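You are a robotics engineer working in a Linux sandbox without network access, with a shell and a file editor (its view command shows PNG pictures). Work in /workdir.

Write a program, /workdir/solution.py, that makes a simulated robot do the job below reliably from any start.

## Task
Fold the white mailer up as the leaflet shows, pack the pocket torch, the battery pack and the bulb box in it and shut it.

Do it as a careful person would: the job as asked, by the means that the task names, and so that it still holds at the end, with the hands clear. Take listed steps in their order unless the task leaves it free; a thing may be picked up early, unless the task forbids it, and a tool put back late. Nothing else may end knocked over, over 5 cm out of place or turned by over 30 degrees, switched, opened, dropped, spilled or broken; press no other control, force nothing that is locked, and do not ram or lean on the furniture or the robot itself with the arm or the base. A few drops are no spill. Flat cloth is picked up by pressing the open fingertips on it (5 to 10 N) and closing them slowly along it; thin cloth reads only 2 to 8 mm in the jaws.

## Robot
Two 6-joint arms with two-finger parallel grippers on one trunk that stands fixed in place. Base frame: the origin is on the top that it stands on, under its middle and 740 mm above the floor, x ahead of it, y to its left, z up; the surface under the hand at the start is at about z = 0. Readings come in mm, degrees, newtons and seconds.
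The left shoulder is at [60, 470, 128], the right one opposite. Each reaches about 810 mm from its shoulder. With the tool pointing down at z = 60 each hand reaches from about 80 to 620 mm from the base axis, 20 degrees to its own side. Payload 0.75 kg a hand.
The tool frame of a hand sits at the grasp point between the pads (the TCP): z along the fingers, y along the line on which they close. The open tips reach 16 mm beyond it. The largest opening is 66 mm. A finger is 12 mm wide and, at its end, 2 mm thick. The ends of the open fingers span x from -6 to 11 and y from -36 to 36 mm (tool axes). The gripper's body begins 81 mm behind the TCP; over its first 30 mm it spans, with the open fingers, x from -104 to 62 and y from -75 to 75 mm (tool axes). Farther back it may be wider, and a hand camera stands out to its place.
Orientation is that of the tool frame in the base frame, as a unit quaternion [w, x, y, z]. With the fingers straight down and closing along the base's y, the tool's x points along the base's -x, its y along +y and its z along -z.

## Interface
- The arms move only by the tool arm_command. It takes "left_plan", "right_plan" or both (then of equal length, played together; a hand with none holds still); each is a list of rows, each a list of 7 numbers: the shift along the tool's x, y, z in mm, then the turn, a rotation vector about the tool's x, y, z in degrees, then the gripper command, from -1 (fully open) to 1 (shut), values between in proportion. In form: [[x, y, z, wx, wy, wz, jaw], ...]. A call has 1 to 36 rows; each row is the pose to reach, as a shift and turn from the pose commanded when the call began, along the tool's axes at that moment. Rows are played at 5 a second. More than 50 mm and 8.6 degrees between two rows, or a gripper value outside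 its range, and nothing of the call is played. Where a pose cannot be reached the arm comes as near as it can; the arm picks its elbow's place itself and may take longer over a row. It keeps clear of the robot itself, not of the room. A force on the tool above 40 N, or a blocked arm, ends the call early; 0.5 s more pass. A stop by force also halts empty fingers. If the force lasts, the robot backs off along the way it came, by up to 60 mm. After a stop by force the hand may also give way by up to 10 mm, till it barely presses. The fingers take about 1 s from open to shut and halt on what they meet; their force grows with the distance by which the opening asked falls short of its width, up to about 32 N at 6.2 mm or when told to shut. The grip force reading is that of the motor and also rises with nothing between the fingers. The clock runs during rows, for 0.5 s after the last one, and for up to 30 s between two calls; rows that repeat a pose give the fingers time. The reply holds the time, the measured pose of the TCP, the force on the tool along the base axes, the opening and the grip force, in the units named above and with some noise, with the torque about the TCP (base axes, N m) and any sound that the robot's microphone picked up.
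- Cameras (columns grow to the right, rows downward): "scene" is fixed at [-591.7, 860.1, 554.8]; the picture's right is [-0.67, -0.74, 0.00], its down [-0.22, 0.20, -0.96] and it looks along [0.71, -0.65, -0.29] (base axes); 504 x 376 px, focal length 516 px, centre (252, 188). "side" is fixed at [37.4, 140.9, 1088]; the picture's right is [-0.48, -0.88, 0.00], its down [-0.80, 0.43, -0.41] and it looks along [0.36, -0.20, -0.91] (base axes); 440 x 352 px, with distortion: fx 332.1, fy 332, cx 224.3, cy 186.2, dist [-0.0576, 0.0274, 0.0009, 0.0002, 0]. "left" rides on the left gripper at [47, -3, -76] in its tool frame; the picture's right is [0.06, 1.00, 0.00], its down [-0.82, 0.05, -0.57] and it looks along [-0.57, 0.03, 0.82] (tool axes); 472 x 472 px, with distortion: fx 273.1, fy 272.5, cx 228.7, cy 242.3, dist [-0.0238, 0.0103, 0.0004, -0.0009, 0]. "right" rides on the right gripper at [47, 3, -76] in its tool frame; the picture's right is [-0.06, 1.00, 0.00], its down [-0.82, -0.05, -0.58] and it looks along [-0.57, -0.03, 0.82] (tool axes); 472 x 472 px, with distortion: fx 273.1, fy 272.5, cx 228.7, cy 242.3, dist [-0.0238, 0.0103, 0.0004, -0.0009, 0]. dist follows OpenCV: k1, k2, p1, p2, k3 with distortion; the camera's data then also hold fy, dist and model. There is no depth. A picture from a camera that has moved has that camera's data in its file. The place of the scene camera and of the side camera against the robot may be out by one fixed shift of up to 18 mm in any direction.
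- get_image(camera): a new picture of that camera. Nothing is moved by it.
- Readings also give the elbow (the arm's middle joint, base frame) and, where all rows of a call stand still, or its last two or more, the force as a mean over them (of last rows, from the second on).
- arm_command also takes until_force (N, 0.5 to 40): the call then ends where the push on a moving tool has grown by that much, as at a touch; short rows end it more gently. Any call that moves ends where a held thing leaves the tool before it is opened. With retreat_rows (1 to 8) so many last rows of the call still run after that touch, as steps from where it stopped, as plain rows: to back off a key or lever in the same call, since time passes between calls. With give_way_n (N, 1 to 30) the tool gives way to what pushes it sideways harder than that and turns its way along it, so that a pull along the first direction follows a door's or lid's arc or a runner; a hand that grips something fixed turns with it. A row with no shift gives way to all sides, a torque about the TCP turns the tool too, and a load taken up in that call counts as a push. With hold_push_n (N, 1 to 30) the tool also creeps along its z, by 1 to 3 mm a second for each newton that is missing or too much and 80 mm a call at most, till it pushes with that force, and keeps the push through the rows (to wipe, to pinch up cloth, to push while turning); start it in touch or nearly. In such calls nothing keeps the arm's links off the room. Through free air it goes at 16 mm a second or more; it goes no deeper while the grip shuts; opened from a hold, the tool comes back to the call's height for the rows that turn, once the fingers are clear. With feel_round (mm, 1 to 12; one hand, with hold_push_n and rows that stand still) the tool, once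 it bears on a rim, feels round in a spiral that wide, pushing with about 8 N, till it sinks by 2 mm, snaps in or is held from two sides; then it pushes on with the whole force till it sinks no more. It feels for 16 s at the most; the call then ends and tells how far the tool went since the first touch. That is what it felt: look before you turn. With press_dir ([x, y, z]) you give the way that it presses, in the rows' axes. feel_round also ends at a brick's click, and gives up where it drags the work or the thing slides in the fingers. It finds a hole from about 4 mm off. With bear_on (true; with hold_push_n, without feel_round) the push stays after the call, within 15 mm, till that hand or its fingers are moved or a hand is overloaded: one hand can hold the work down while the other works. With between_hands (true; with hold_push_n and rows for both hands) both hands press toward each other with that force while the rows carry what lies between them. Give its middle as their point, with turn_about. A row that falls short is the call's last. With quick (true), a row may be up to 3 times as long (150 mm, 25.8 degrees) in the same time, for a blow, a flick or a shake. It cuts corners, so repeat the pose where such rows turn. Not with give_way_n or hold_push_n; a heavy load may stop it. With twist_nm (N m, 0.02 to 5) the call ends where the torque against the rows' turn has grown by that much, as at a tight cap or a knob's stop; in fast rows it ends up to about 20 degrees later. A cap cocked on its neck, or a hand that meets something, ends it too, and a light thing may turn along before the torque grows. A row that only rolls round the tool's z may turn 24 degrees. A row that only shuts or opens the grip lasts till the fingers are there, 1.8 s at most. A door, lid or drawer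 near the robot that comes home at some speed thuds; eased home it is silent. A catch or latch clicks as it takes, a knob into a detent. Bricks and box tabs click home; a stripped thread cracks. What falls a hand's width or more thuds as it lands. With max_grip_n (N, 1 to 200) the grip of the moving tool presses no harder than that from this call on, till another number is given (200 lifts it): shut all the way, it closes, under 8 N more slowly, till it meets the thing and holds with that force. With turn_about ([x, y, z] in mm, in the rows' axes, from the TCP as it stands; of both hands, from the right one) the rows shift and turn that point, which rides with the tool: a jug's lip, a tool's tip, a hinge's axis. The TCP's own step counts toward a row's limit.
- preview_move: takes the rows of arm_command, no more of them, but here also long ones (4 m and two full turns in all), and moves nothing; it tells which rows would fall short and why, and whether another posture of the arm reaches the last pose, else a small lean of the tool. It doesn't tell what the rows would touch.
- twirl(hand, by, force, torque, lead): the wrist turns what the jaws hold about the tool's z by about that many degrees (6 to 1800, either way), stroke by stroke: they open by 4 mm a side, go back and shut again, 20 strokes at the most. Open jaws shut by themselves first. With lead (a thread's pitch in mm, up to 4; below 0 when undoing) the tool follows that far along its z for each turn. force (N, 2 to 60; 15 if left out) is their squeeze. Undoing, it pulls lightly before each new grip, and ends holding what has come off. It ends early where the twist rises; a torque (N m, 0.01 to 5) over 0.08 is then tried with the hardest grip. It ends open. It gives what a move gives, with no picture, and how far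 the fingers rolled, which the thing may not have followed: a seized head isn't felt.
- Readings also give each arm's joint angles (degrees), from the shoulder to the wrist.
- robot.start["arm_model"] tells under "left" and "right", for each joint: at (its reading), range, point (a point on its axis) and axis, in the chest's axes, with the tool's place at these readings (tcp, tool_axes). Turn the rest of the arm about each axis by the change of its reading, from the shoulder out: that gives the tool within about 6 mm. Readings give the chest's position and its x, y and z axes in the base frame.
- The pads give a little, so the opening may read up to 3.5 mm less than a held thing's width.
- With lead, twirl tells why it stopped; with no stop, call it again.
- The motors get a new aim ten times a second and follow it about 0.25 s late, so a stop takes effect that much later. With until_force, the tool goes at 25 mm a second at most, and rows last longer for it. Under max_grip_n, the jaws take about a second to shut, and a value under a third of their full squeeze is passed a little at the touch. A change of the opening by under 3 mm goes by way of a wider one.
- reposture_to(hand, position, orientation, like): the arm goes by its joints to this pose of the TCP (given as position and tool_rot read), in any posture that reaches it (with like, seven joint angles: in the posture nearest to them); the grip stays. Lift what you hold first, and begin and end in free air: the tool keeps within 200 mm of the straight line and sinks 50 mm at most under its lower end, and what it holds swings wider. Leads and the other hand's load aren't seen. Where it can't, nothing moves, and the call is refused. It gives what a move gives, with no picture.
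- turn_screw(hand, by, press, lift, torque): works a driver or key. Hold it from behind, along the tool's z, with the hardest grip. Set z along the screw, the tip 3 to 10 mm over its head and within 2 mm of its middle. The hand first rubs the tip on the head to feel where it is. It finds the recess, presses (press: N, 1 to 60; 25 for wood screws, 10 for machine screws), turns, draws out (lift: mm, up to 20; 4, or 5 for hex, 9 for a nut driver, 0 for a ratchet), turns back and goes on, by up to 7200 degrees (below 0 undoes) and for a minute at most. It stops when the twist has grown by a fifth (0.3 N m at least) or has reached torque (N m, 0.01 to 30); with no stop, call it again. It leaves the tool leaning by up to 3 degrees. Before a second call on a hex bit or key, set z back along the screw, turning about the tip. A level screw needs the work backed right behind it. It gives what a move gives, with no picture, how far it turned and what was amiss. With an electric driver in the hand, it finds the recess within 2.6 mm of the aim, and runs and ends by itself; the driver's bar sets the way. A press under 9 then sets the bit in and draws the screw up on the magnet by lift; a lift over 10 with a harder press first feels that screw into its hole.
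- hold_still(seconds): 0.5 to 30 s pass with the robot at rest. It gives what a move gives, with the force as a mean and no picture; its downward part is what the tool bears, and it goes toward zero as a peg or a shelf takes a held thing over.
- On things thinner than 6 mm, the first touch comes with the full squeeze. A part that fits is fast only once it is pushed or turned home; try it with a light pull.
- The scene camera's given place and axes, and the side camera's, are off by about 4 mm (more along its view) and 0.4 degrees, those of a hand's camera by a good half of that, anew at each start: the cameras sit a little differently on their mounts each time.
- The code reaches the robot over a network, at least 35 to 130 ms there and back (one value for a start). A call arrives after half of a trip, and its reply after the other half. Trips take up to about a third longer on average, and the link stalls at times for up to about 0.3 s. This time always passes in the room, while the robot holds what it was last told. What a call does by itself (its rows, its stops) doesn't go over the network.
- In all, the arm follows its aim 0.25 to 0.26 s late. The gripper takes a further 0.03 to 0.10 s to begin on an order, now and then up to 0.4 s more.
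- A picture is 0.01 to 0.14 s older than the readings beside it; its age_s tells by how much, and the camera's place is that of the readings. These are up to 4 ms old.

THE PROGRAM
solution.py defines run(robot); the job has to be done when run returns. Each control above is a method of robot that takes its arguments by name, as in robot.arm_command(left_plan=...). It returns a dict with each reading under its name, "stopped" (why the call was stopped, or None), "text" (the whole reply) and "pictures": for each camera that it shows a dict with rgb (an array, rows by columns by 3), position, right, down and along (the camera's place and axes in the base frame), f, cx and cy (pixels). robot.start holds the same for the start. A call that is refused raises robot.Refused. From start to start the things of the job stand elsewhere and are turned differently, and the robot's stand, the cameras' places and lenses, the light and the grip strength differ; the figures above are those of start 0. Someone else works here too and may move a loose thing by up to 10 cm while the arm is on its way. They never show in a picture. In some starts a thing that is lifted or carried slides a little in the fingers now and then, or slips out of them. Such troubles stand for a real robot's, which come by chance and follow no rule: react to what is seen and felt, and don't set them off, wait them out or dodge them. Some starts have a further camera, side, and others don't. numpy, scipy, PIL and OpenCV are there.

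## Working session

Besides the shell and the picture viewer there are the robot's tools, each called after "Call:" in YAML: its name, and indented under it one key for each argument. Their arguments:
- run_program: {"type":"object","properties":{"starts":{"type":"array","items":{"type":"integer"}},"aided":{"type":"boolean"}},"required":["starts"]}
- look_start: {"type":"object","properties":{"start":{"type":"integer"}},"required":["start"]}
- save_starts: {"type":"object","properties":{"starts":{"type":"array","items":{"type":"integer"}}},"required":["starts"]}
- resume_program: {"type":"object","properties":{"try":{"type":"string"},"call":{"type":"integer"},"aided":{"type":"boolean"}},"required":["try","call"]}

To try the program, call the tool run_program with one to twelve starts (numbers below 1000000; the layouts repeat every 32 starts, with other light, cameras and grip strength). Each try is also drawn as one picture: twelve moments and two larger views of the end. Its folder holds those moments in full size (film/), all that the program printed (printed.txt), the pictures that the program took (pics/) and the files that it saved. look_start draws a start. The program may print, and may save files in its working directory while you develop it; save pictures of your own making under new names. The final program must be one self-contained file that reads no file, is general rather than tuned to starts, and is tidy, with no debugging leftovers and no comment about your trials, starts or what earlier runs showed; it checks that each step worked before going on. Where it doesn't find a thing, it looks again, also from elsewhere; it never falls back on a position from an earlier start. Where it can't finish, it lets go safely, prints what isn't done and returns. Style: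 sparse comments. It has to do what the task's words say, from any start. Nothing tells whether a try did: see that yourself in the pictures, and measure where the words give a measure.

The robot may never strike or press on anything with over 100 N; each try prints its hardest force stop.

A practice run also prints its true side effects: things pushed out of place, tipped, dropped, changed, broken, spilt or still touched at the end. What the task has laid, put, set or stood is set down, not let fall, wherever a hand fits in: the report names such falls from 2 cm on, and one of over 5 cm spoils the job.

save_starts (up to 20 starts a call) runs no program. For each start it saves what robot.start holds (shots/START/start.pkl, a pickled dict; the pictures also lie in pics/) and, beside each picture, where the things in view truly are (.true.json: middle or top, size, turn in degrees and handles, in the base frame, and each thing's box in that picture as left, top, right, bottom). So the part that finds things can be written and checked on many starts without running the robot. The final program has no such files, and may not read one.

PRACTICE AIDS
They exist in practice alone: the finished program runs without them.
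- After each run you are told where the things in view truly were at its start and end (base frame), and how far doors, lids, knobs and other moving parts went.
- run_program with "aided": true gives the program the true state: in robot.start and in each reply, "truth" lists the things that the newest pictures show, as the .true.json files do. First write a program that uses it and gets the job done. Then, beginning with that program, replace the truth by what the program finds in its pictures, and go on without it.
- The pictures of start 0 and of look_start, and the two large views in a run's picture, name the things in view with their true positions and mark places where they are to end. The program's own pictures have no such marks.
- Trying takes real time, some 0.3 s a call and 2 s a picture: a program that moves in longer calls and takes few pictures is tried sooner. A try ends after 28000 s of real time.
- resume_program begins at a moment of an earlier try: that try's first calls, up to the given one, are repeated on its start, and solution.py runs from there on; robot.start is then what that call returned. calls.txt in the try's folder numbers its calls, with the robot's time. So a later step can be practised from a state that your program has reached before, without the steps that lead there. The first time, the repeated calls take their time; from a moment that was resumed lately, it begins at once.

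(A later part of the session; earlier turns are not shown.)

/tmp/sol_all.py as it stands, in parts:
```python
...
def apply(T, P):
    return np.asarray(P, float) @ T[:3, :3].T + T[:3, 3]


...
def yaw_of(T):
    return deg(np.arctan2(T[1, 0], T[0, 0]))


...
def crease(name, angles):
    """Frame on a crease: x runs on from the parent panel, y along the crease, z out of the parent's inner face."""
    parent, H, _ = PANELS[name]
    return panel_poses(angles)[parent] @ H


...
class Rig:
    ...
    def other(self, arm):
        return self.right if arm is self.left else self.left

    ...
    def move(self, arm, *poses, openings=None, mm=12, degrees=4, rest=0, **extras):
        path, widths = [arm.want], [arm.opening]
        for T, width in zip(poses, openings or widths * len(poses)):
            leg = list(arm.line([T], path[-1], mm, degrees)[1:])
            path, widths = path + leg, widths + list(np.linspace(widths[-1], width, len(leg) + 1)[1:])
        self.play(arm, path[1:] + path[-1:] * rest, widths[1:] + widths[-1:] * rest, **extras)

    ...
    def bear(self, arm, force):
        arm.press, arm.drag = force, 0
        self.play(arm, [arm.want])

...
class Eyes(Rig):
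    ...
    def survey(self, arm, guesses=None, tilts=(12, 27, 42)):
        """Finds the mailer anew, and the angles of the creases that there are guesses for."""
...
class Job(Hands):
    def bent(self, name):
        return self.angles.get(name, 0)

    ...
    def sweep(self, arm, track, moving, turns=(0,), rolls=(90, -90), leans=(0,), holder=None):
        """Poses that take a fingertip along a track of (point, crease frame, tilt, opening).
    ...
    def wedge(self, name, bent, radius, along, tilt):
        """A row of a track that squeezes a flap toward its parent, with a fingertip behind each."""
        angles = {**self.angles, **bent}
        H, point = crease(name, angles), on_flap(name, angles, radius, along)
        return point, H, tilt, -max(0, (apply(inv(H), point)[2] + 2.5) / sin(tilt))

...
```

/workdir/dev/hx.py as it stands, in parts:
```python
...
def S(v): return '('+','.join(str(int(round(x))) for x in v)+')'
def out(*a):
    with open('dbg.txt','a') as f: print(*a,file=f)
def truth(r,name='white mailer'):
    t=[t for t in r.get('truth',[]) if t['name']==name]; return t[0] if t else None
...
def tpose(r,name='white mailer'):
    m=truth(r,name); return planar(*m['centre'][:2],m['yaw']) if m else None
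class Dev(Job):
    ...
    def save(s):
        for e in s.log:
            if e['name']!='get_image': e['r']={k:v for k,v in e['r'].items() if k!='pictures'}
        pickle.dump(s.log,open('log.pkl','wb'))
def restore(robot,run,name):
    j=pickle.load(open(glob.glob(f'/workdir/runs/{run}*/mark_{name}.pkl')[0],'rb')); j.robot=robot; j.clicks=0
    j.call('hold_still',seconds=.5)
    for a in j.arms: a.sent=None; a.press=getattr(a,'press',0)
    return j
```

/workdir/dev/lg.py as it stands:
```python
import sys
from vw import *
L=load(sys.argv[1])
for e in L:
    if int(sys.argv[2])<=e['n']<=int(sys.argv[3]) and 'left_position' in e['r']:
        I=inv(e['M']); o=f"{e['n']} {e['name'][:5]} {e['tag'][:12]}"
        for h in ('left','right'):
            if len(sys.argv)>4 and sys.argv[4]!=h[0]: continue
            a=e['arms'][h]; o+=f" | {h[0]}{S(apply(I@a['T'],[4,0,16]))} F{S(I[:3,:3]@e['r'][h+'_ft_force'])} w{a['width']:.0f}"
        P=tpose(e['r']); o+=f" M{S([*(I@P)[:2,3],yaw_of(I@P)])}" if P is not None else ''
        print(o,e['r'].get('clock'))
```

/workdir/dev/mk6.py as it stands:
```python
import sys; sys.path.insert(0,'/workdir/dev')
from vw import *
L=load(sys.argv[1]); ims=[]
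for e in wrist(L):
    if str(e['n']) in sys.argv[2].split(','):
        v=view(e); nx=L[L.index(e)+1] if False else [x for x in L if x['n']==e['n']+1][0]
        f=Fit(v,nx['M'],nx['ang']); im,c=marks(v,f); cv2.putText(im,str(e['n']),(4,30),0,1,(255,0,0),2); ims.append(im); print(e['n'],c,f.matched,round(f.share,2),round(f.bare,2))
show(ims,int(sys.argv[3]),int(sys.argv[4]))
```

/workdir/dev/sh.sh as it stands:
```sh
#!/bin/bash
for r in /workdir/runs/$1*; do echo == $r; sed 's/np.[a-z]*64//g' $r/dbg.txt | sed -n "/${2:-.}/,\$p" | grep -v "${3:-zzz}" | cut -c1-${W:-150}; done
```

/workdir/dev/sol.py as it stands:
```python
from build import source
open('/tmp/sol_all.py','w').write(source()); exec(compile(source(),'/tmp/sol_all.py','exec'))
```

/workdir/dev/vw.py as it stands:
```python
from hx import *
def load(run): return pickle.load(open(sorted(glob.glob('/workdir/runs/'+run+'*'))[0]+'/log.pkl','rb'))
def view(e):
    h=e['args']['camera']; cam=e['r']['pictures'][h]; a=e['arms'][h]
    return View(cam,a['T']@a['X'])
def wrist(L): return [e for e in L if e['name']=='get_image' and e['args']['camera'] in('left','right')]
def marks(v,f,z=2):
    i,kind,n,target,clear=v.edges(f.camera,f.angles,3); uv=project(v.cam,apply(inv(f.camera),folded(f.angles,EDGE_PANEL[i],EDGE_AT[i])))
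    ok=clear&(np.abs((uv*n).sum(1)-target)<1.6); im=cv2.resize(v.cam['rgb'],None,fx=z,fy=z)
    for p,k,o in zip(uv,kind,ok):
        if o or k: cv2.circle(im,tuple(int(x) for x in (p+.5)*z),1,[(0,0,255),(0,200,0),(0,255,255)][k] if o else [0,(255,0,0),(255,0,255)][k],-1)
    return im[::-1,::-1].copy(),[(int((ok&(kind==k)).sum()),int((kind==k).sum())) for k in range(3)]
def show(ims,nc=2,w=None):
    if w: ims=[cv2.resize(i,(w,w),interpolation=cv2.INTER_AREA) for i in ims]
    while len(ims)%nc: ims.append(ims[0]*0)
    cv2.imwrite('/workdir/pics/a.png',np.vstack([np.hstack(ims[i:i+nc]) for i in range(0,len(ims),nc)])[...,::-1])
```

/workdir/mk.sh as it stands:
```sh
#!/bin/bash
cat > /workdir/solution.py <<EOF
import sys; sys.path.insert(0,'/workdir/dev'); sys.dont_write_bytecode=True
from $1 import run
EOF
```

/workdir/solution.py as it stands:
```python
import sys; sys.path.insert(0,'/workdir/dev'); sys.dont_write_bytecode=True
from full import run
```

```bash
cd /workdir/dev; W=130 ./sh.sh 052_start1 '^425' | sed -n '3,12p'; grep leaflet ../runs/052_start9/dbg.txt; sed -i "s/sorted(glob.glob('\/workdir\/runs\/'+run+'\*'))/sorted(glob.glob('\/workdir\/runs\/'+run+'*'))/" vw.py; python3 lg.py 052_start1 611 615;  python3 mk6.py 052_start1 258,432,436,441,605,613 3 560
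```

```text
425 STEP packing: M(-1,-1,1) l(87,-21,103) e(2,-1,-2) F(0,0,-3) clock 722
432 look 122 0.45 0.04 : M(-2,0,1)
435 look 110 0.48 0.01 : M(0,-22,1)
435 work [30  1] cost 1: M(0,-22,1)
441 look 34 0.35 0.05 : M(0,-22,1)
443 seized 8.9: M(0,-22,1) r(-85,-18,45) e(0,-1,0) F(3,-4,2)
445 carried: M(-2,-22,0) r(-87,-18,45) e(-2,0,0) F(-8,6,0)
451 look 117 0.62 0.01 lid~1: M(-1,-2,0)
455 item pocket torch: (406,191) err(-3,-2,0)
458 gripped 15.6: M(-1,-2,0) l(174,-95,1) e(2,1,-3) F(0,1,2)
 31 view leaflet [[585, -360], [505, -285], [485, -210], [470, -135], [450, -60], [435, 15], [500, 90], [520, 165]]: M(-2,-1,0)
611 arm_c work [  0 -9 | l(88,-22,46) F(1,1,0) w9 | r(-165,94,119) F(3,-3,0) w0 M(1,-6,0) 1000.2
612 arm_c work [  0 -9 | l(88,-22,46) F(1,2,0) w9 | r(-164,93,115) F(-3,3,1) w0 M(1,-6,0) 1001.2
614 arm_c look 64 0.79 | l(93,-30,45) F(2,-1,0) w9 | r(-35,48,115) F(-6,5,2) w14 M(6,-16,3) 1008.7
615 hold_ wing over | l(93,-30,45) F(2,-2,1) w9 | r(-34,48,115) F(-5,5,1) w14 M(6,-16,3) 1014.4
258 [(159, 305), (185, 261), (32, 62)] 376 0.7 0.01
432 [(1, 5), (101, 223), (25, 58)] 127 0.45 0.04
441 [(0, 12), (19, 98), (0, 10)] 20 0.2 0.02
605 [(0, 4), (115, 154), (11, 31)] 125 0.74 0.01
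613 [(0, 1), (59, 75), (8, 16)] 67 0.79 0.0
```

View /workdir/pics/a.png

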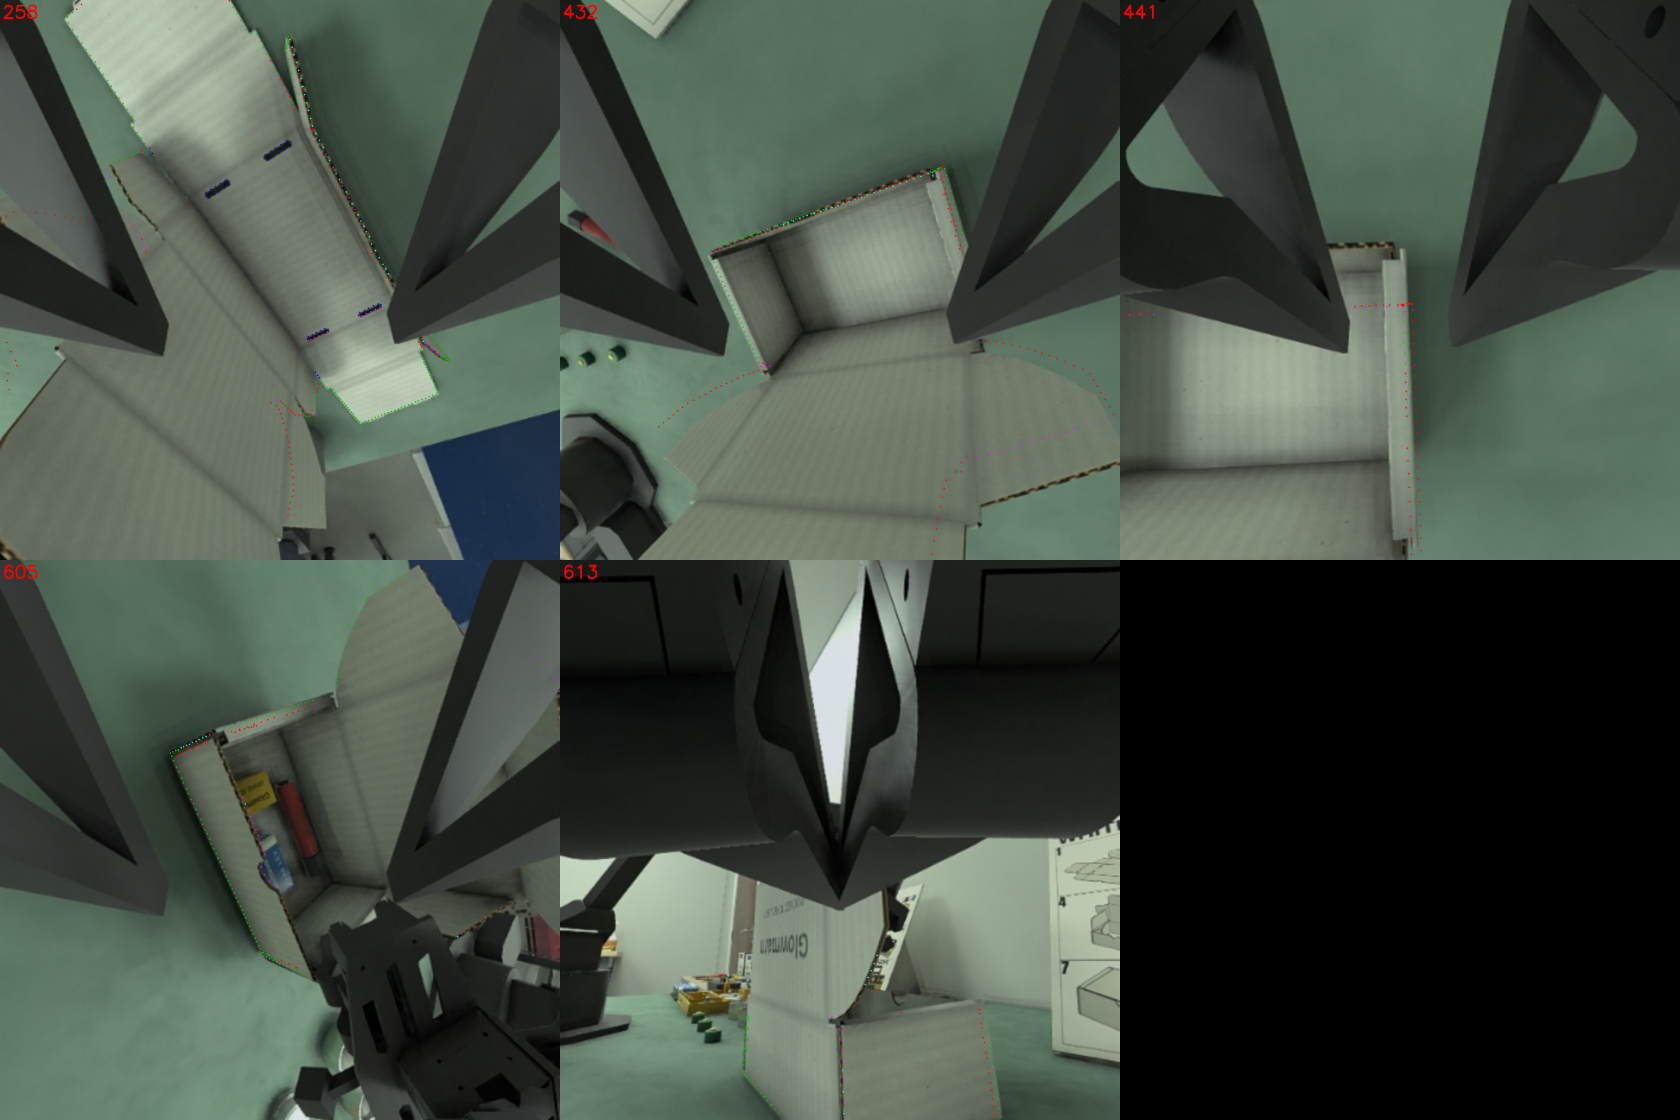

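```bash
cd /workdir/dev; cat > wing.py <<'E'
from hx import *
import traceback,json
def run(robot):
    j=restore(robot,'052_start1',603); j.marks=False
    try:
        arm,name,side=j.right,'wing-',-1; self=j
        j.survey(arm,{'lid':(),name:(0,)})
        self.bear(self.other(arm), 8)
        lids = np.interp(range(12), (1, 4), (self.bent('lid'), max(self.bent('lid'), 3)))
        track = [self.wedge(name, {name: a, 'lid': lid}, 44, 53 * side, min(120, 180 - a / 2)) for a, lid in zip((-15, -15, *range(0, 161, 20), 168), lids)]
        track[0] = (track[0][0] + track[0][1][:3, :3] @ [45, 0, -25], *track[0][1:])
        poses, openings = self.sweep(arm, track, [name], leans=side * np.array([15, 30, 42])), [abs(r[3]) for r in track]
        for i in range(1,12):
            self.move(arm,poses[i],openings=[openings[i]],mm=7); self.shown={}; l=self.left
            ta=self.ta; Mt=tpose(self.log[-1]['r']); tip=apply(poses[i]*0+arm.at,[4,openings[i]/2,16]); tip2=apply(arm.at,[4,-openings[i]/2,16])
            H=inv(Mt@crease(name,{**self.angles,**ta}))
            out(i,'back %.0f lid %.0f wing %.0f'%(ta['back'],ta['lid'],ta[name]),'tips',S(apply(H,tip)),S(apply(H,tip2)),'M',S([*(inv(self.M)@Mt)[:2,3],yaw_of(inv(self.M)@Mt)]),'t',truth(self.log[-1]['r'])['tilt'],'F',S(self.M[:3,:3].T@arm.force))
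    except Exception: out(traceback.format_exc()); raise
    finally: j.save()
E
cd ..; ./mk.sh wing
```

```text
(no output)
```

Call:
resume_program:
  try: "052_start1"
  call: 603
  aided: true

```text
start 1: the program ran to its end; ended at 1018 s after 23 calls; force stops 1, the hardest at 40 N; side effects: mailer left dust is still touched; mailer right side is still touched; mailer right inner is still touched; mailer flap is still touched; picture: runs/053_start1/film.png
truly, at the start (base frame, mm): white mailer middle [307.0, -158.0, 2.0], turned 167.0 degrees; pocket torch middle [307.0, 119.0, 9.0], turned 59.0 degrees; white mailer inside top [306.0, -162.0, 3.0], turned 167.0 degrees; battery pack middle [308.0, -503.0, 8.0], turned 27.0 degrees; bulb box middle [391.0, -470.0, 8.0], turned 40.0 degrees; lens disc middle [408.0, 435.0, 9.0], turned -90.0 degrees; reflector cup middle [328.0, 435.0, 12.0], turned -90.0 degrees; driver block middle [503.0, 440.0, 13.0], turned -90.0 degrees; lens disc middle [408.0, 360.0, 9.0], turned -90.0 degrees; alloy thumb nut middle [483.0, 380.0, 9.0], turned 90.0 degrees; reflector cup middle [328.0, 360.0, 12.0], turned -90.0 degrees; white mailer left lid wing middle [366.0, -343.0, 2.0], turned to 0.0 degrees (shut 90.0, open 0.0); white mailer tuck flap middle [250.0, -396.0, 2.0], turned to -0.0 degrees (shut 90.0, open 0.0); white mailer lid middle [268.0, -320.0, 2.0], turned to -0.0 degrees (shut 90.0, open 0.0); lens disc middle [408.0, 285.0, 9.0], turned -90.0 degrees; alloy thumb nut middle [533.0, 335.0, 9.0], turned 90.0 degrees
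truly, at the end (base frame, mm): white mailer middle [314.0, 44.0, 2.0], turned 91.0 degrees; pocket torch middle [287.0, 52.0, 12.0], turned 92.0 degrees; white mailer inside top [310.0, 44.0, 3.0], turned 91.0 degrees; battery pack middle [334.0, 65.0, 11.0], turned -87.0 degrees; bulb box middle [331.0, 4.0, 11.0], turned 1.0 degrees; white mailer left lid wing middle [271.0, -12.0, 115.0], turned to 165.1 degrees (shut 90.0, open 0.0); white mailer right wall top middle [312.0, 129.0, 65.0], turned to 82.3 degrees (shut 90.0, open 0.0); white mailer right front ear middle [343.0, 130.0, 33.0], turned to 89.6 degrees (shut 90.0, open 0.0); white mailer right inner wall middle [312.0, 126.0, 34.0], turned to 98.1 degrees (shut 90.0, open 0.0); white mailer right outer wall middle [312.0, 132.0, 33.0], turned to 90.1 degrees (shut 90.0, open 0.0); white mailer lid middle [264.0, 43.0, 115.0], turned to 0.2 degrees (shut 90.0, open 0.0); white mailer right back ear middle [284.0, 128.0, 31.0], turned to 89.6 degrees (shut 90.0, open 0.0); white mailer right lid wing middle [286.0, 118.0, 115.0], turned to 95.7 degrees (shut 90.0, open 0.0); white mailer tuck flap middle [289.0, 43.0, 181.0], turned to 57.1 degrees (shut 90.0, open 0.0); white mailer left wall top middle [316.0, -41.0, 65.0], turned to 80.1 degrees (shut 90.0, open 0.0); white mailer front wall middle [368.0, 45.0, 33.0], turned to 86.8 degrees (shut 90.0, open 0.0)
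truly, parts that move: white mailer left lid wing turns from 90 (shut) to 0 (open) degrees: 0 at the start, 0 to 165.1 on the way, 165.1 at the end; white mailer tuck flap turns from 90 (shut) to 0 (open) degrees: -0 at the start, -0 to 99.1 on the way, 57.1 at the end; white mailer lid turns from 90 (shut) to 0 (open) degrees: -0 at the start, -8.2 to 9.7 on the way, 0.2 at the end; white mailer back wall turns from 90 (shut) to 0 (open) degrees: -0 at the start, -0 to 145.4 on the way, 88.5 at the end; white mailer left back ear turns from 90 (shut) to 0 (open) degrees: 0 at the start, -21.1 to 142.4 on the way, 89.5 at the end; white mailer right back ear turns from 90 (shut) to 0 (open) degrees: 0 at the start, -21.1 to 135.3 on the way, 89.6 at the end; white mailer right lid wing turns from 90 (shut) to 0 (open) degrees: 0 at the start, 0 to 163.3 on the way, 95.7 at the end; white mailer right outer wall turns from 90 (shut) to 0 (open) degrees: -0 at the start, -0.2 to 90.4 on the way, 90.1 at the end
```

```bash
cd /workdir; W=150 dev/sh.sh 053 .
```

```text
== /workdir/runs/053_start1
606 look 124 0.73 0.01 lid~-1 wing-~-1: back=88 M(1,-3,0) t1
608 work [  0 -90 -15] cost 8: M(1,-3,0)
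615 look 65 0.78 0.00 : tuck=58 M(0,-4,0)
1 back 88 lid 1 wing 1 tips (41,-51,-16) (41,-51,-16) M (0,-4,0) t 0 F (-3,3,1)
2 back 88 lid 1 wing 1 tips (44,-49,-4) (44,-49,-4) M (0,-4,0) t 0 F (-3,2,-1)
3 back 88 lid 1 wing 11 tips (33,-51,-8) (41,-50,6) M (0,-5,1) t 0 F (-3,3,2)
4 back 88 lid 1 wing 16 tips (16,-51,-11) (33,-49,18) M (-1,-7,2) t 0 F (-5,5,2)
5 back 88 lid 8 wing 43 tips (-1,-49,-16) (23,-51,22) M (-1,-9,3) t 0 F (-6,2,2)
6 back 88 lid 7 wing 69 tips (-17,-49,-14) (12,-50,30) M (-1,-9,3) t 1 F (-7,3,2)
7 back 88 lid 5 wing 98 tips (-32,-49,-9) (-4,-49,37) M (-1,-8,2) t 0 F (-7,2,1)
8 back 88 lid 1 wing 115 tips (-41,-50,0) (-15,-48,41) M (0,-6,1) t 0 F (-7,1,1)
9 back 88 lid 1 wing 135 tips (-41,-51,2) (-28,-49,35) M (0,-5,0) t 0 F (-5,3,2)
10 back 88 lid 1 wing 157 tips (-40,-51,1) (-36,-50,22) M (0,-5,0) t 0 F (-4,3,2)
11 back 88 lid 0 wing 165 tips (-41,-51,2) (-39,-50,16) M (0,-5,0) t 0 F (-4,2,2)
```

```bash
cd /workdir; ls; ls dev; wc -l src/*.py; cat mk.sh; cat dev/build.py; cat src/a_geo.py src/b_model.py
```

```text
bak
dev
mk.sh
pics
rs.sh
runs
shots
solution.py
src
start0
tbl.py
tbl2.py
tbl3.py
bot0.py
build.py
core.py
dbg.py
dry.sh
ed.py
exp1.py
exp2.py
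exp3.py
exp4.py
exp5.py
exp_cal.py
exp_trk.py
fake.py
fk.py
full.py
geo.py
hx.py
lg.py
mk6.py
model.py
ov.py
res.json
res.py
sh.sh
sheet.py
sol.py
sum.sh
t1.py
t2.py
t3.py
t4.py
t5.py
t6.py
t7.py
t8.py
t9.py
ta.py
tmpl.npy
tmpl.py
upto.py
vw.py
wing.py
x1.py
x2.py
x3.py
  160 src/a_geo.py
  111 src/b_model.py
  204 src/c_see.py
  322 src/d_arm.py
  194 src/e_look.py
  238 src/f_hands.py
  372 src/g_job.py
 1601 total
#!/bin/bash
cat > /workdir/solution.py <<EOF
import sys; sys.path.insert(0,'/workdir/dev'); sys.dont_write_bytecode=True
from $1 import run
EOF
import glob
def source(): return ''.join(open(f).read() for f in sorted(glob.glob('/workdir/src/?_*.py')))
if __name__=='__main__': open('/workdir/solution.py','w').write(source())
"""Folds the white mailer, packs the torch, the battery pack and the bulb box, and shuts it."""
import itertools
import re

import cv2
import numpy as np
from scipy.ndimage import gaussian_filter, map_coordinates
from scipy.optimize import least_squares
from scipy.spatial import KDTree
from scipy.spatial.distance import cdist
from scipy.spatial.transform import Rotation

rad, deg, norm = np.radians, np.degrees, np.linalg.norm
EX, EY, EZ = np.eye(3)


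class Trouble(Exception):
    pass


def need(condition, trouble):
    if not condition:
        raise Trouble(trouble)


# ---------------------------------------------------------------- geometry

def sin(a):
    return np.sin(rad(a))


def cos(a):
    return np.cos(rad(a))


def wrap(a):
    return (a + 180) % 360 - 180


def unit(v):
    return np.asarray(v, float) / norm(v)


def rot(v):
    return cv2.Rodrigues(rad(np.asarray(v, float)))[0]


def rotvec(R):
    return deg(Rotation.from_matrix(R).as_rotvec())


def pose(R=None, p=(0, 0, 0)):
    T = np.eye(4)
    T[:3, 3] = p
    if R is not None:
        T[:3, :3] = R
    return T


def inv(T):
    return pose(T[:3, :3].T, -T[:3, :3].T @ T[:3, 3])


def apply(T, P):
    return np.asarray(P, float) @ T[:3, :3].T + T[:3, 3]


def about(point, turn):
    R = rot(turn)
    return pose(R, point - R @ point)


def planar(x, y, yaw):
    return pose(rot([0, 0, yaw]), (x, y, 0))


def back(T, distance):
    return T @ pose(None, -EZ * distance)


def yaw_of(T):
    return deg(np.arctan2(T[1, 0], T[0, 0]))


def raised(T, dz):
    return pose(None, (0, 0, dz)) @ T


def blend(A, B, t):
    return pose(A[:3, :3] @ rot(t * rotvec(A[:3, :3].T @ B[:3, :3])), A[:3, 3] + t * (B[:3, 3] - A[:3, 3]))


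def delta(A, B):
    return np.r_[B[:3, 3] - A[:3, 3], rotvec(B[:3, :3] @ A[:3, :3].T)]


def nudge(T, d):
    return pose(rot(d[3:]) @ T[:3, :3], T[:3, 3] + d[:3])


def gap(A, B):
    d = delta(A, B)
    return norm(d[:3]), norm(d[3:])


def alike(A, B, mm=20, degrees=8):
    return np.all(np.less(gap(A, B), (mm, degrees)))


def grid(xs, ys):
    return np.stack(np.meshgrid(xs, ys, [0.], indexing='ij'), -1)[:, :, 0]


def distance(A, B):
    """The least distance between two sets of spheres."""
    return (cdist(A[:, :3], B[:, :3]) - A[:, 3:] - B[:, 3]).min()


def axes(z, y):
    z = unit(z)
    y = unit(y - z * np.dot(y, z))
    return np.stack([np.cross(y, z), y, z], 1)


def aim(azimuth, tilt, roll=0):
    """Tool pointing down, tilted toward the azimuth, closing across it at roll 0."""
    return rot([0, 0, azimuth]) @ rot([0, 180 - tilt, 0]) @ rot([0, 0, roll])


def tool(R, point, opening=0, finger=0, reach=16):
    """Tool pose that puts a fingertip (finger = +1 or -1), or the middle between them, at the point."""
    return pose(R, point - R @ [4, finger * opening / 2, reach])


def read_pose(reply, hand):
    w, x, y, z = reply[hand + '_tool_rot']
    return pose(Rotation.from_quat([x, y, z, w]).as_matrix(), reply[hand + '_position'])


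def camera_pose(cam):
    U, _, V = np.linalg.svd(np.stack([cam['right'], cam['down'], cam['along']], 1))
    return pose(U @ V, cam['position'])


def project(cam, P):
    z = np.maximum(P[..., 2], 1e-3)
    x, y = P[..., 0] / z, P[..., 1] / z
    k = cam.get('dist', np.zeros(5))
    r2 = np.minimum(x * x + y * y, 3)
    g = 1 + k[0] * r2 + k[1] * r2 ** 2 + k[4] * r2 ** 3
    u = x * g + 2 * k[2] * x * y + k[3] * (r2 + 2 * x * x)
    v = y * g + k[2] * (r2 + 2 * y * y) + 2 * k[3] * x * y
    return np.stack([cam['f'] * u + cam['cx'], cam.get('fy', cam['f']) * v + cam['cy']], -1)


def sample(image, uv, order=1, outside=None):
    mode = dict(mode='nearest') if outside is None else dict(mode='constant', cval=outside)
    return map_coordinates(image, [uv[..., 1], uv[..., 0]], order=order, **mode)


# ---------------------------------------------------------------- the mailer
# Its frame: origin under the middle of the floor, y toward the lid; '+' and '-' are the ends along x.

CARD = 3.0


def mirrored(points):
    return [(-x, y) for x, y in points[::-1]]


def arc(x, y, r, a0, a1, n):
    return [(x + r * cos(a), y + r * sin(a)) for a in np.linspace(a0, a1, n)]


def make_panels():
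    """name: (parent, a point of the crease, the way out across it, outline)"""
    corner = [(72, 217.2), *arc(50, 252, 22, 0, 90, 5)]
    panels = {
        'floor': (None, (0, 0), (1, 0), [(-88.3, -52.5), (88.3, -52.5), (88.3, 52.5), (-88.3, 52.5)]),
        'front': ('floor', (0, -52.5), (0, -1),
                  [(-85, -115), *arc(0, -115, 11, 180, 0, 7), (85, -115), (85, -52.5), (-85, -52.5)]),
        'back': ('floor', (0, 52.5), (0, 1), [(-85, 52.5), (85, 52.5), (85, 115.5), (-85, 115.5)]),
        'lid': ('back', (0, 115.5), (0, 1), [(-77, 115.5), (77, 115.5), (77, 217.2), (-77, 217.2)]),
        'tuck': ('lid', (0, 217.2), (0, 1), corner + mirrored(corner))}
    ear = [(85, 56.3), (130, 56.3), (133, 59.5), (133, 97.3), (109, 111), (85, 113.2)]
    wing = [(77, 118.4), (86, 119.5), (97, 124.4), (109, 133.8), (120, 145.8), (130.8, 161), (130.8, 191), (77, 210.5)]
    ends = {
        'back ear': ('back', (85, 52.5), ear),
        'front ear': ('front', (85, -52.5), [(x, -y) for x, y in ear[::-1]]),
        'wing': ('lid', (77, 115.5), wing),
        'outer': ('floor', (88.3, 0), [(88.3, -53.2), (151.2, -53.2), (151.2, 53.2), (88.3, 53.2)]),
        'rim': ('outer', (151.2, 0), [(151.2, -49), (158.3, -49), (158.3, 49), (151.2, 49)]),
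        'inner': ('rim', (158.3, 0), [(158.3, -49), (219, -46.3), (219, 46.3), (158.3, 49)])}
    for s, mark in ((1, '+'), (-1, '-')):
        for name, (parent, (x, y), outline) in ends.items():
            parent += mark if parent in ends else ''
            panels[name + mark] = (parent, (s * x, y), (s, 0), outline if s > 0 else mirrored(outline))
    return {name: (parent, pose(axes(EZ, np.cross(EZ, [*way, 0])), (*point, CARD / 2)), np.array(outline, float))
            for name, (parent, point, way, outline) in panels.items()}


PANELS = make_panels()
SLOTS = [np.array([(-2.3, -11.5), (-2.3, 11.5), (2.3, 11.5), (2.3, -11.5)]) + (x, y)
         for x in (-81.7, 81.7) for y in (-27.6, 27.6)]
MARK = {1: '+', -1: '-'}


def panel_poses(angles):
    poses = {}
    for name, (parent, H, _) in PANELS.items():
        poses[name] = poses[parent] @ about(H[:3, 3], -angles.get(name, 0) * H[:3, 1]) if parent else np.eye(4)
    return poses


def crease(name, angles):
    """Frame on a crease: x runs on from the parent panel, y along the crease, z out of the parent's inner face."""
    parent, H, _ = PANELS[name]
    return panel_poses(angles)[parent] @ H


def inside(outline, xy):
    a, b = outline, np.roll(outline, -1, 0)
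    x, y = xy[:, :1], xy[:, 1:2]
    with np.errstate(all='ignore'):
        cross = a[:, 0] + (y - a[:, 1]) * (b[:, 0] - a[:, 0]) / (b[:, 1] - a[:, 1])
        return (((a[:, 1] > y) != (b[:, 1] > y)) & (x < cross)).sum(1) % 2 == 1


def panel_edges():
    """Points along the panels' edges: panel number, place, outward normal and whether the edge is cut."""
    rows = []
    for k, (name, (_, _, outline)) in enumerate(PANELS.items()):
        for ring in [outline] + (SLOTS if name == 'floor' else []):
            for a, b in zip(ring, np.roll(ring, -1, 0)):
                t, n = unit(b - a), max(1, int(norm(b - a) / 4))
                rows += [(k, *(a + (b - a) * (i + .5) / n), CARD / 2, t[1], -t[0], 0) for i in range(n)]
    rows = np.array(rows)
    probe = rows[:, 1:3] + rows[:, 4:6] / 2
    cut = ~np.any([inside(p[2], probe) for p in PANELS.values()], 0) | np.any([inside(s, probe) for s in SLOTS], 0)
    keep = cut | (np.arange(len(cut)) % 2 == 0)
    return rows[keep, 0].astype(int), rows[keep, 1:4], rows[keep, 4:], cut[keep]


def surface_grid():
    grid = np.mgrid[-216:217:12, -112:275:12].reshape(2, -1).T.astype(float)
    rows = np.array([(k, x, y, CARD / 2) for k, p in enumerate(PANELS.values()) for x, y in grid[inside(p[2], grid)]])
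    return np.r_[rows[:, 0].astype(int), EDGE_PANEL[::2]], np.r_[rows[:, 1:], EDGE_AT[::2]]


EDGE_PANEL, EDGE_AT, EDGE_OUT, EDGE_CUT = panel_edges()
GRID_PANEL, GRID_AT = surface_grid()
FACES = len(GRID_AT) - len(EDGE_AT[::2])


def folded(angles, panel, points, w=1):
    T = np.array(list(panel_poses(angles).values()))[panel]
    return np.einsum('nij,nj->ni', T[:, :3, :3], points) + w * T[:, :3, 3]


def hidden(angles, eye, points, panel):
    """Which points lie behind another panel as seen from the eye."""
    out = np.zeros(len(points), bool)
    for k, (name, T) in enumerate(panel_poses(angles).items()):
        e, p = apply(inv(T), eye) - EZ * CARD / 2, apply(inv(T), points) - EZ * CARD / 2
        with np.errstate(all='ignore'):
            t = e[2] / (e[2] - p[:, 2])
        near = (panel != k) & (t > 0) & ((1 - t) * norm(p - e, axis=1) > .5)
        out[near] |= inside(PANELS[name][2], (e + (p[near] - e) * t[near, None])[:, :2])
    return out
```

```bash
cd /workdir; cat src/c_see.py
```

```text
# ---------------------------------------------------------------- pictures

FINGER_OUTLINE = np.array([[19.8, 14.8, -29.7], [9, .25, 16.2], [-.7, -.35, 15.3], [-20.1, 6.05, -24.2]])
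FACE, OUTLINE, FLUTES = range(3)
TORCH, BATTERY, BULB = 'pocket torch', 'battery pack', 'bulb box'
# size, length of the coloured part, 1 or -1 for a light or dark end, test on red and blue against green
ITEMS = {TORCH: ((87, 18, 18), 67, -1, lambda red, blue: (red > .4) & (blue > -.45)),
         BATTERY: ((52, 30, 16), 44, 1, lambda red, blue: (blue - red > .3) & (blue > .06)),
         BULB: ((45, 26, 16), 45, 0, lambda red, blue: (blue < -.8) & (np.abs(red) < .45))}


def in_sight(eye, angles):
    """Marks that can be seen from the eye: number of the edge point, kind, offset from it and the way across."""
    P, out = folded(angles, EDGE_PANEL, EDGE_AT), folded(angles, EDGE_PANEL, EDGE_OUT, 0)
    up = folded(angles, EDGE_PANEL, np.tile(EZ, (len(P), 1)), 0)
    ray = (P - eye) / norm(P - eye, axis=1)[:, None]
    across = np.cross(ray, np.cross(up, out))
    across *= (np.sign((across * out).sum(1)) / (norm(across, axis=1) + 1e-9))[:, None]
    facing = -(ray * up).sum(1)
    half = CARD / 2 * np.where(EDGE_CUT, np.abs((across * up).sum(1)), 1)[:, None]
    offsets = np.array([np.sign(facing)[:, None] * up * CARD / 2, across * half, 0 * P])
    past = P + across * (half + 2.6) - eye
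    ground = eye - past * (eye[2] / np.minimum(past[:, 2], -1e-3))[:, None]
    open_cut = EDGE_CUT & ~hidden(angles, eye, P + offsets[FACE] + out, EDGE_PANEL)
    kind, i = np.nonzero([open_cut & (np.abs(facing) > .15) & (up[:, 2] * facing > .15),
                          (norm(ground, axis=1) < 420) & ~hidden(angles, eye, ground, -1),
                          open_cut & ((ray * out).sum(1) < -.45)])
    return i, kind, offsets[kind, i], across[i]


class View:
    """A picture with the camera's pose in the base frame."""

    def __init__(self, cam, C, posture=None, tints=(.03, .4)):
        self.cam, self.C, self.posture = cam, C, posture
        rgb = cam['rgb'].astype(np.float32)
        soft = cv2.GaussianBlur(rgb, (0, 0), 1)
        green = gaussian_filter(np.log((rgb[..., 1] + 8) / (rgb[..., 0] + 8)), .8)
        counts, levels = np.histogram(green[soft[..., 1] > np.maximum(60, soft[..., 2])], np.arange(*tints, .01))
        counts = gaussian_filter(counts.astype(float), 1.5)
        peaks = 1 + np.flatnonzero(counts[1:-1] > np.maximum(np.maximum(counts[2:], counts[:-2]), 1200))
        self.tint = levels[peaks[-1]] + .005 if len(peaks) else np.mean(tints)
        self.green = green - self.tint
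        self.table = np.clip(1 + self.green / .15, 0, 1)
        light = np.percentile(np.r_[soft[..., 1][self.table > .7], 130], 70)
        block = np.ones((9, 9), np.uint8)
        dark = ((soft.max(2) < .6 * light) & (self.table < .55)).astype(np.uint8)
        self.robot = cv2.dilate(cv2.morphologyEx(dark, cv2.MORPH_OPEN, block), block)
        self.maps = -gaussian_filter(rgb[..., 0], .7) / 60, self.table * 1.3, np.clip(-self.green - .17, 0, .2) * 11
        self.white = (1 - 2 * self.table) * (self.robot == 0)

    def under(self, image, points):
        """What the image holds where the points are seen, and 0 for those out of sight."""
        P = apply(inv(self.C), points)
        return sample(image, project(self.cam, P), 0, 0) * (P[..., 2] > .55 * norm(P, axis=-1))

    def onto(self, pixels, z):
        cam, eye = self.cam, self.C[:3, 3]
        K = np.array([[cam['f'], 0, cam['cx']], [0, cam.get('fy', cam['f']), cam['cy']], [0, 0, 1]])
        xy = cv2.undistortPoints(pixels.astype(float), K, np.array(cam.get('dist', np.zeros(5))))[:, 0]
        rays = np.c_[xy, np.ones(len(xy))] @ self.C[:3, :3].T
        return eye + rays * (z - eye[2]) / np.minimum(rays[:, 2:], -.05)

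    def shadow(self, M, angles, corner, shape, cell):
        """The cells of a grid on the table that the mailer hides."""
        mask, eye = np.zeros(shape, np.float32), self.C[:3, 3]
        for (_, _, outline), T in zip(PANELS.values(), panel_poses(angles).values()):
            rays = apply(M @ T, np.c_[outline, np.full(len(outline), CARD / 2)]) - eye
            cells = ((eye - rays * eye[2] / np.minimum(rays[:, 2:], -10))[:, :2] - corner) / cell
            cv2.fillPoly(mask, [cells[:, ::-1].round().astype(np.int32)], 1)
        return mask

    def locate(self, angles, near, span, turns):
        """Seeks the mailer's silhouette about a place; gives how well it fits at best, and where."""
        cell, half, best = 5, 320, (-1, near)
        steps = np.arange(-span - half, span + half + 1, cell)
        white = self.under(self.white, grid(near[0, 3] + steps, near[1, 3] + steps)).astype(np.float32)
        for turn in turns:
            M = near @ planar(0, 0, turn)
            mask = self.shadow(M, angles, M[:2, 3] - half, (2 * half // cell + 1,) * 2, cell)
            ring = cv2.dilate(mask, np.ones((11, 11))) - mask
            scores = cv2.matchTemplate(white, mask / max(1, mask.sum()) - ring / max(1, ring.sum()), cv2.TM_CCORR)
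            i, k = np.unravel_index(scores.argmax(), scores.shape)
            best = max(best, (scores[i, k] / 2, planar(i * cell - span, k * cell - span, 0) @ M), key=lambda r: r[0])
        return best

    def find(self, name, floor=0):
        """The places of the patches that have an item's colour and size, each with its misfit."""
        (length, width, height), painted, end, colour = ITEMS[name]
        r, g, b = np.moveaxis(np.log(self.cam['rgb'] + 8.), 2, 0)
        found, eye, z = [], self.C[:3, 3], floor + height / 2
        lettering = np.ones((int(6 * self.cam['f'] / eye[2]) | 1,) * 2)
        mask = cv2.morphologyEx(colour(r - g, b - g).astype(np.uint8), cv2.MORPH_CLOSE, lettering)
        for contour in cv2.findContours(mask, cv2.RETR_EXTERNAL, cv2.CHAIN_APPROX_NONE)[0]:
            hull = cv2.convexHull(contour)
            if cv2.contourArea(contour) < max(30, .75 * cv2.contourArea(hull)):
                continue
            m = cv2.moments(self.onto(hull, z)[:, :2].astype(np.float32))
            centre = np.array([m['m10'] / m['m00'], m['m01'] / m['m00'], z])
            spread, ways = np.linalg.eigh(np.array([[m['mu20'], m['mu11']], [m['mu11'], m['mu02']]]) / m['m00'])
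            ray, along = centre - eye, np.r_[ways[:, 1], 0]
            size = np.sqrt(12 * np.abs(spread)) + norm(ray) / self.cam['f']
            sides = .6 * height * np.abs(ray[:2] @ ways) / -ray[2]
            misfit = norm((size - sides) / (width, painted) - 1)
            ends = self.under(.7 * end * g - self.table, centre + np.outer([1, -1], along) * length / 2)
            along *= 1 if ends[0] >= ends[1] else -1
            if misfit < .3 and -ray[2] > .5 * norm(ray):
                found.append((misfit, pose(axes(EZ, np.cross(EZ, along)), centre + along * (length - painted) / 2)))
        return found

    def edges(self, C, angles, reach):
        """Seeks each mark across its edge; gives point, kind, way across, place found and whether it is clear."""
        i, kind, offset, across = in_sight(C[:3, 3], angles)
        P = folded(angles, EDGE_PANEL[i], EDGE_AT[i])
        base, uv, ahead = (project(self.cam, apply(inv(C), P + d)) for d in (0, offset, offset + across))
        n = (ahead - uv) / (norm(ahead - uv, axis=1)[:, None] + 1e-9)
        ok = (apply(inv(C), P)[:, 2] > 20) & (sample(self.robot, uv, 0, 1) == 0)
        i, kind, base, uv, n = (a[ok] for a in (i, kind, base, uv, n))
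        s = np.arange(-reach - 3.5, reach + 3.51, .5)
        line, beside = uv[:, None] + n[:, None] * s[:, None], n[:, None, ::-1] * [1.5, -1.5]
        profile = np.zeros(line.shape[:2])
        for k, image in enumerate(self.maps):
            profile[kind == k] = np.mean([sample(image, (line + d * beside)[kind == k]) for d in (-1, 0, 1)], 0)

        def at(d):
            return profile[:, 7 + d:len(s) - 7 + d]

        ridge = (at(-2) + at(0) + at(2)) / 3 - (at(-7) + at(7)) / 2
        score = np.choose(kind[:, None], [at(2) - at(-2), (at(2) + at(4) - at(-2) - at(-4)) / 2, ridge])
        score *= sample(self.robot, line, 0, 1)[:, 7:-7] == 0
        s = s[7:-7]
        j = ((np.minimum(score, 1) + .2 * score) * (1 - .5 * (s / reach) ** 2)).argmax(1).clip(1, len(s) - 2)
        a, b, c = (score[np.arange(len(j)), j + k] for k in (-1, 0, 1))
        found = s[j] + .5 * np.clip((a - c) / (2 * (a - 2 * b + c) - 1e-6), -1, 1)
        return i, kind, n, (base * n).sum(1) + found, (b > .37) & (a > 0) & (c > 0)


class Fit:
    """Fits the mailer's place, the free creases (name: spread in degrees) and small camera errors to a view."""

    def __init__(self, view, M, angles, free=(), slide=(8, 8, 3), camera=(.8, .25), reaches=(16, 10, 6, 4, 3)):
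        free = dict(free)
        spread = np.r_[slide, list(free.values()), np.repeat(camera, 3)]
        x = np.zeros(len(spread))

        def state(x):
            v = x * spread
            place = M @ planar(*v[:3])
            bent = {**angles, **{name: angles.get(name, 0) + d for name, d in zip(free, v[3:])}}
            return place, bent, nudge(inv(place) @ view.C, v[-6:])

        def errors(x):
            _, bent, C = state(x)
            return (project(view.cam, apply(inv(C), folded(bent, EDGE_PANEL[i], EDGE_AT[i]))) * n).sum(1) - target

        for reach in reaches:
            _, bent, C = state(x)
            i, kind, n, target, clear = view.edges(C, bent, reach)
            for _ in range(3):
                r = errors(x)
                J = np.stack([(errors(x + 1e-3 * e) - r) * 1e3 for e in np.eye(len(x))], 1)
                weight = clear / (1 + (4 * r / reach) ** 2) * (2 / reach) ** 2 * np.where(kind == FACE, 1, .5)
                A = J.T @ (J * weight[:, None]) + np.eye(len(x))
                x = x - np.linalg.solve(A, J.T @ (weight * r) + x)
        self.M, self.angles, self.camera = state(x)
        self.covariance = np.linalg.inv(A) * np.outer(spread, spread)
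        matched, sure = clear & (np.abs(errors(x)) < 1.6), kind == OUTLINE
        self.matched, self.share = matched.sum(), (matched & sure).sum() / max(1, sure.sum())
        P = apply(inv(self.camera), folded(self.angles, GRID_PANEL[:FACES], GRID_AT[:FACES]))
        under = view.under(view.white, apply(view.C, P))
        self.bare = (under < -.4).sum() / max(40, (under != 0).sum())
        self.score = (self.matched - ((kind != FACE) & ~matched).sum() / 3) * (1 - 2 * self.bare)
        self.good = self.matched > 30 and self.share > .45 and self.bare < .12
        self.wrong = self.bare > .2 or (self.share < .25 and self.matched < 30 < sure.sum())


def camera_shift(views, mount):
    """How far a hand's camera sits from its given place, from the outlines of the open fingers."""
    points, ways = [], []
    for side in (-1, 1):
        f = (FINGER_OUTLINE + [0, 33, 0]) * [1, side, 1]
        for k, parts in enumerate((np.linspace(.3, .93, 8), (.3, .5, .7), np.linspace(.07, .9, 8))):
            points += [f[k] + (f[k + 1] - f[k]) * t for t in parts]
            ways += [unit(f[k + 1] - f[k]) * side] * len(parts)
    points, shift = np.array(points), np.zeros(3)
    image = gaussian_filter(np.max([w.cam['rgb'][..., 1] for w in views], 0).astype(np.float32), .7)

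    def pixels(P):
        return project(views[0].cam, apply(inv(mount), P))

    for reach in (22, 14, 8, 4, 3):
        uv = pixels(points - shift)
        t = pixels(points + ways - shift) - uv
        n = t[:, ::-1] * [-1, 1] / norm(t, axis=1)[:, None]
        s = np.arange(-reach - 1, reach + 1.01, .25)
        profile = sample(image, uv[:, None] + n[:, None] * s[:, None])
        step = (profile[:, 8:] - profile[:, :-8]) * np.sign(np.median(profile[:, -1] - profile[:, 0]))
        step *= np.minimum(profile[:, 8:], profile[:, :-8]) < 110
        target, clear = (uv * n).sum(1) + s[4:-4][step.argmax(1)], step.max(1) > 20
        shift = least_squares(lambda d: np.r_[((pixels(points - d) * n).sum(1) - target) * clear, d / 2.5],
                              shift, loss='cauchy', f_scale=reach / 5).x
    return shift
```

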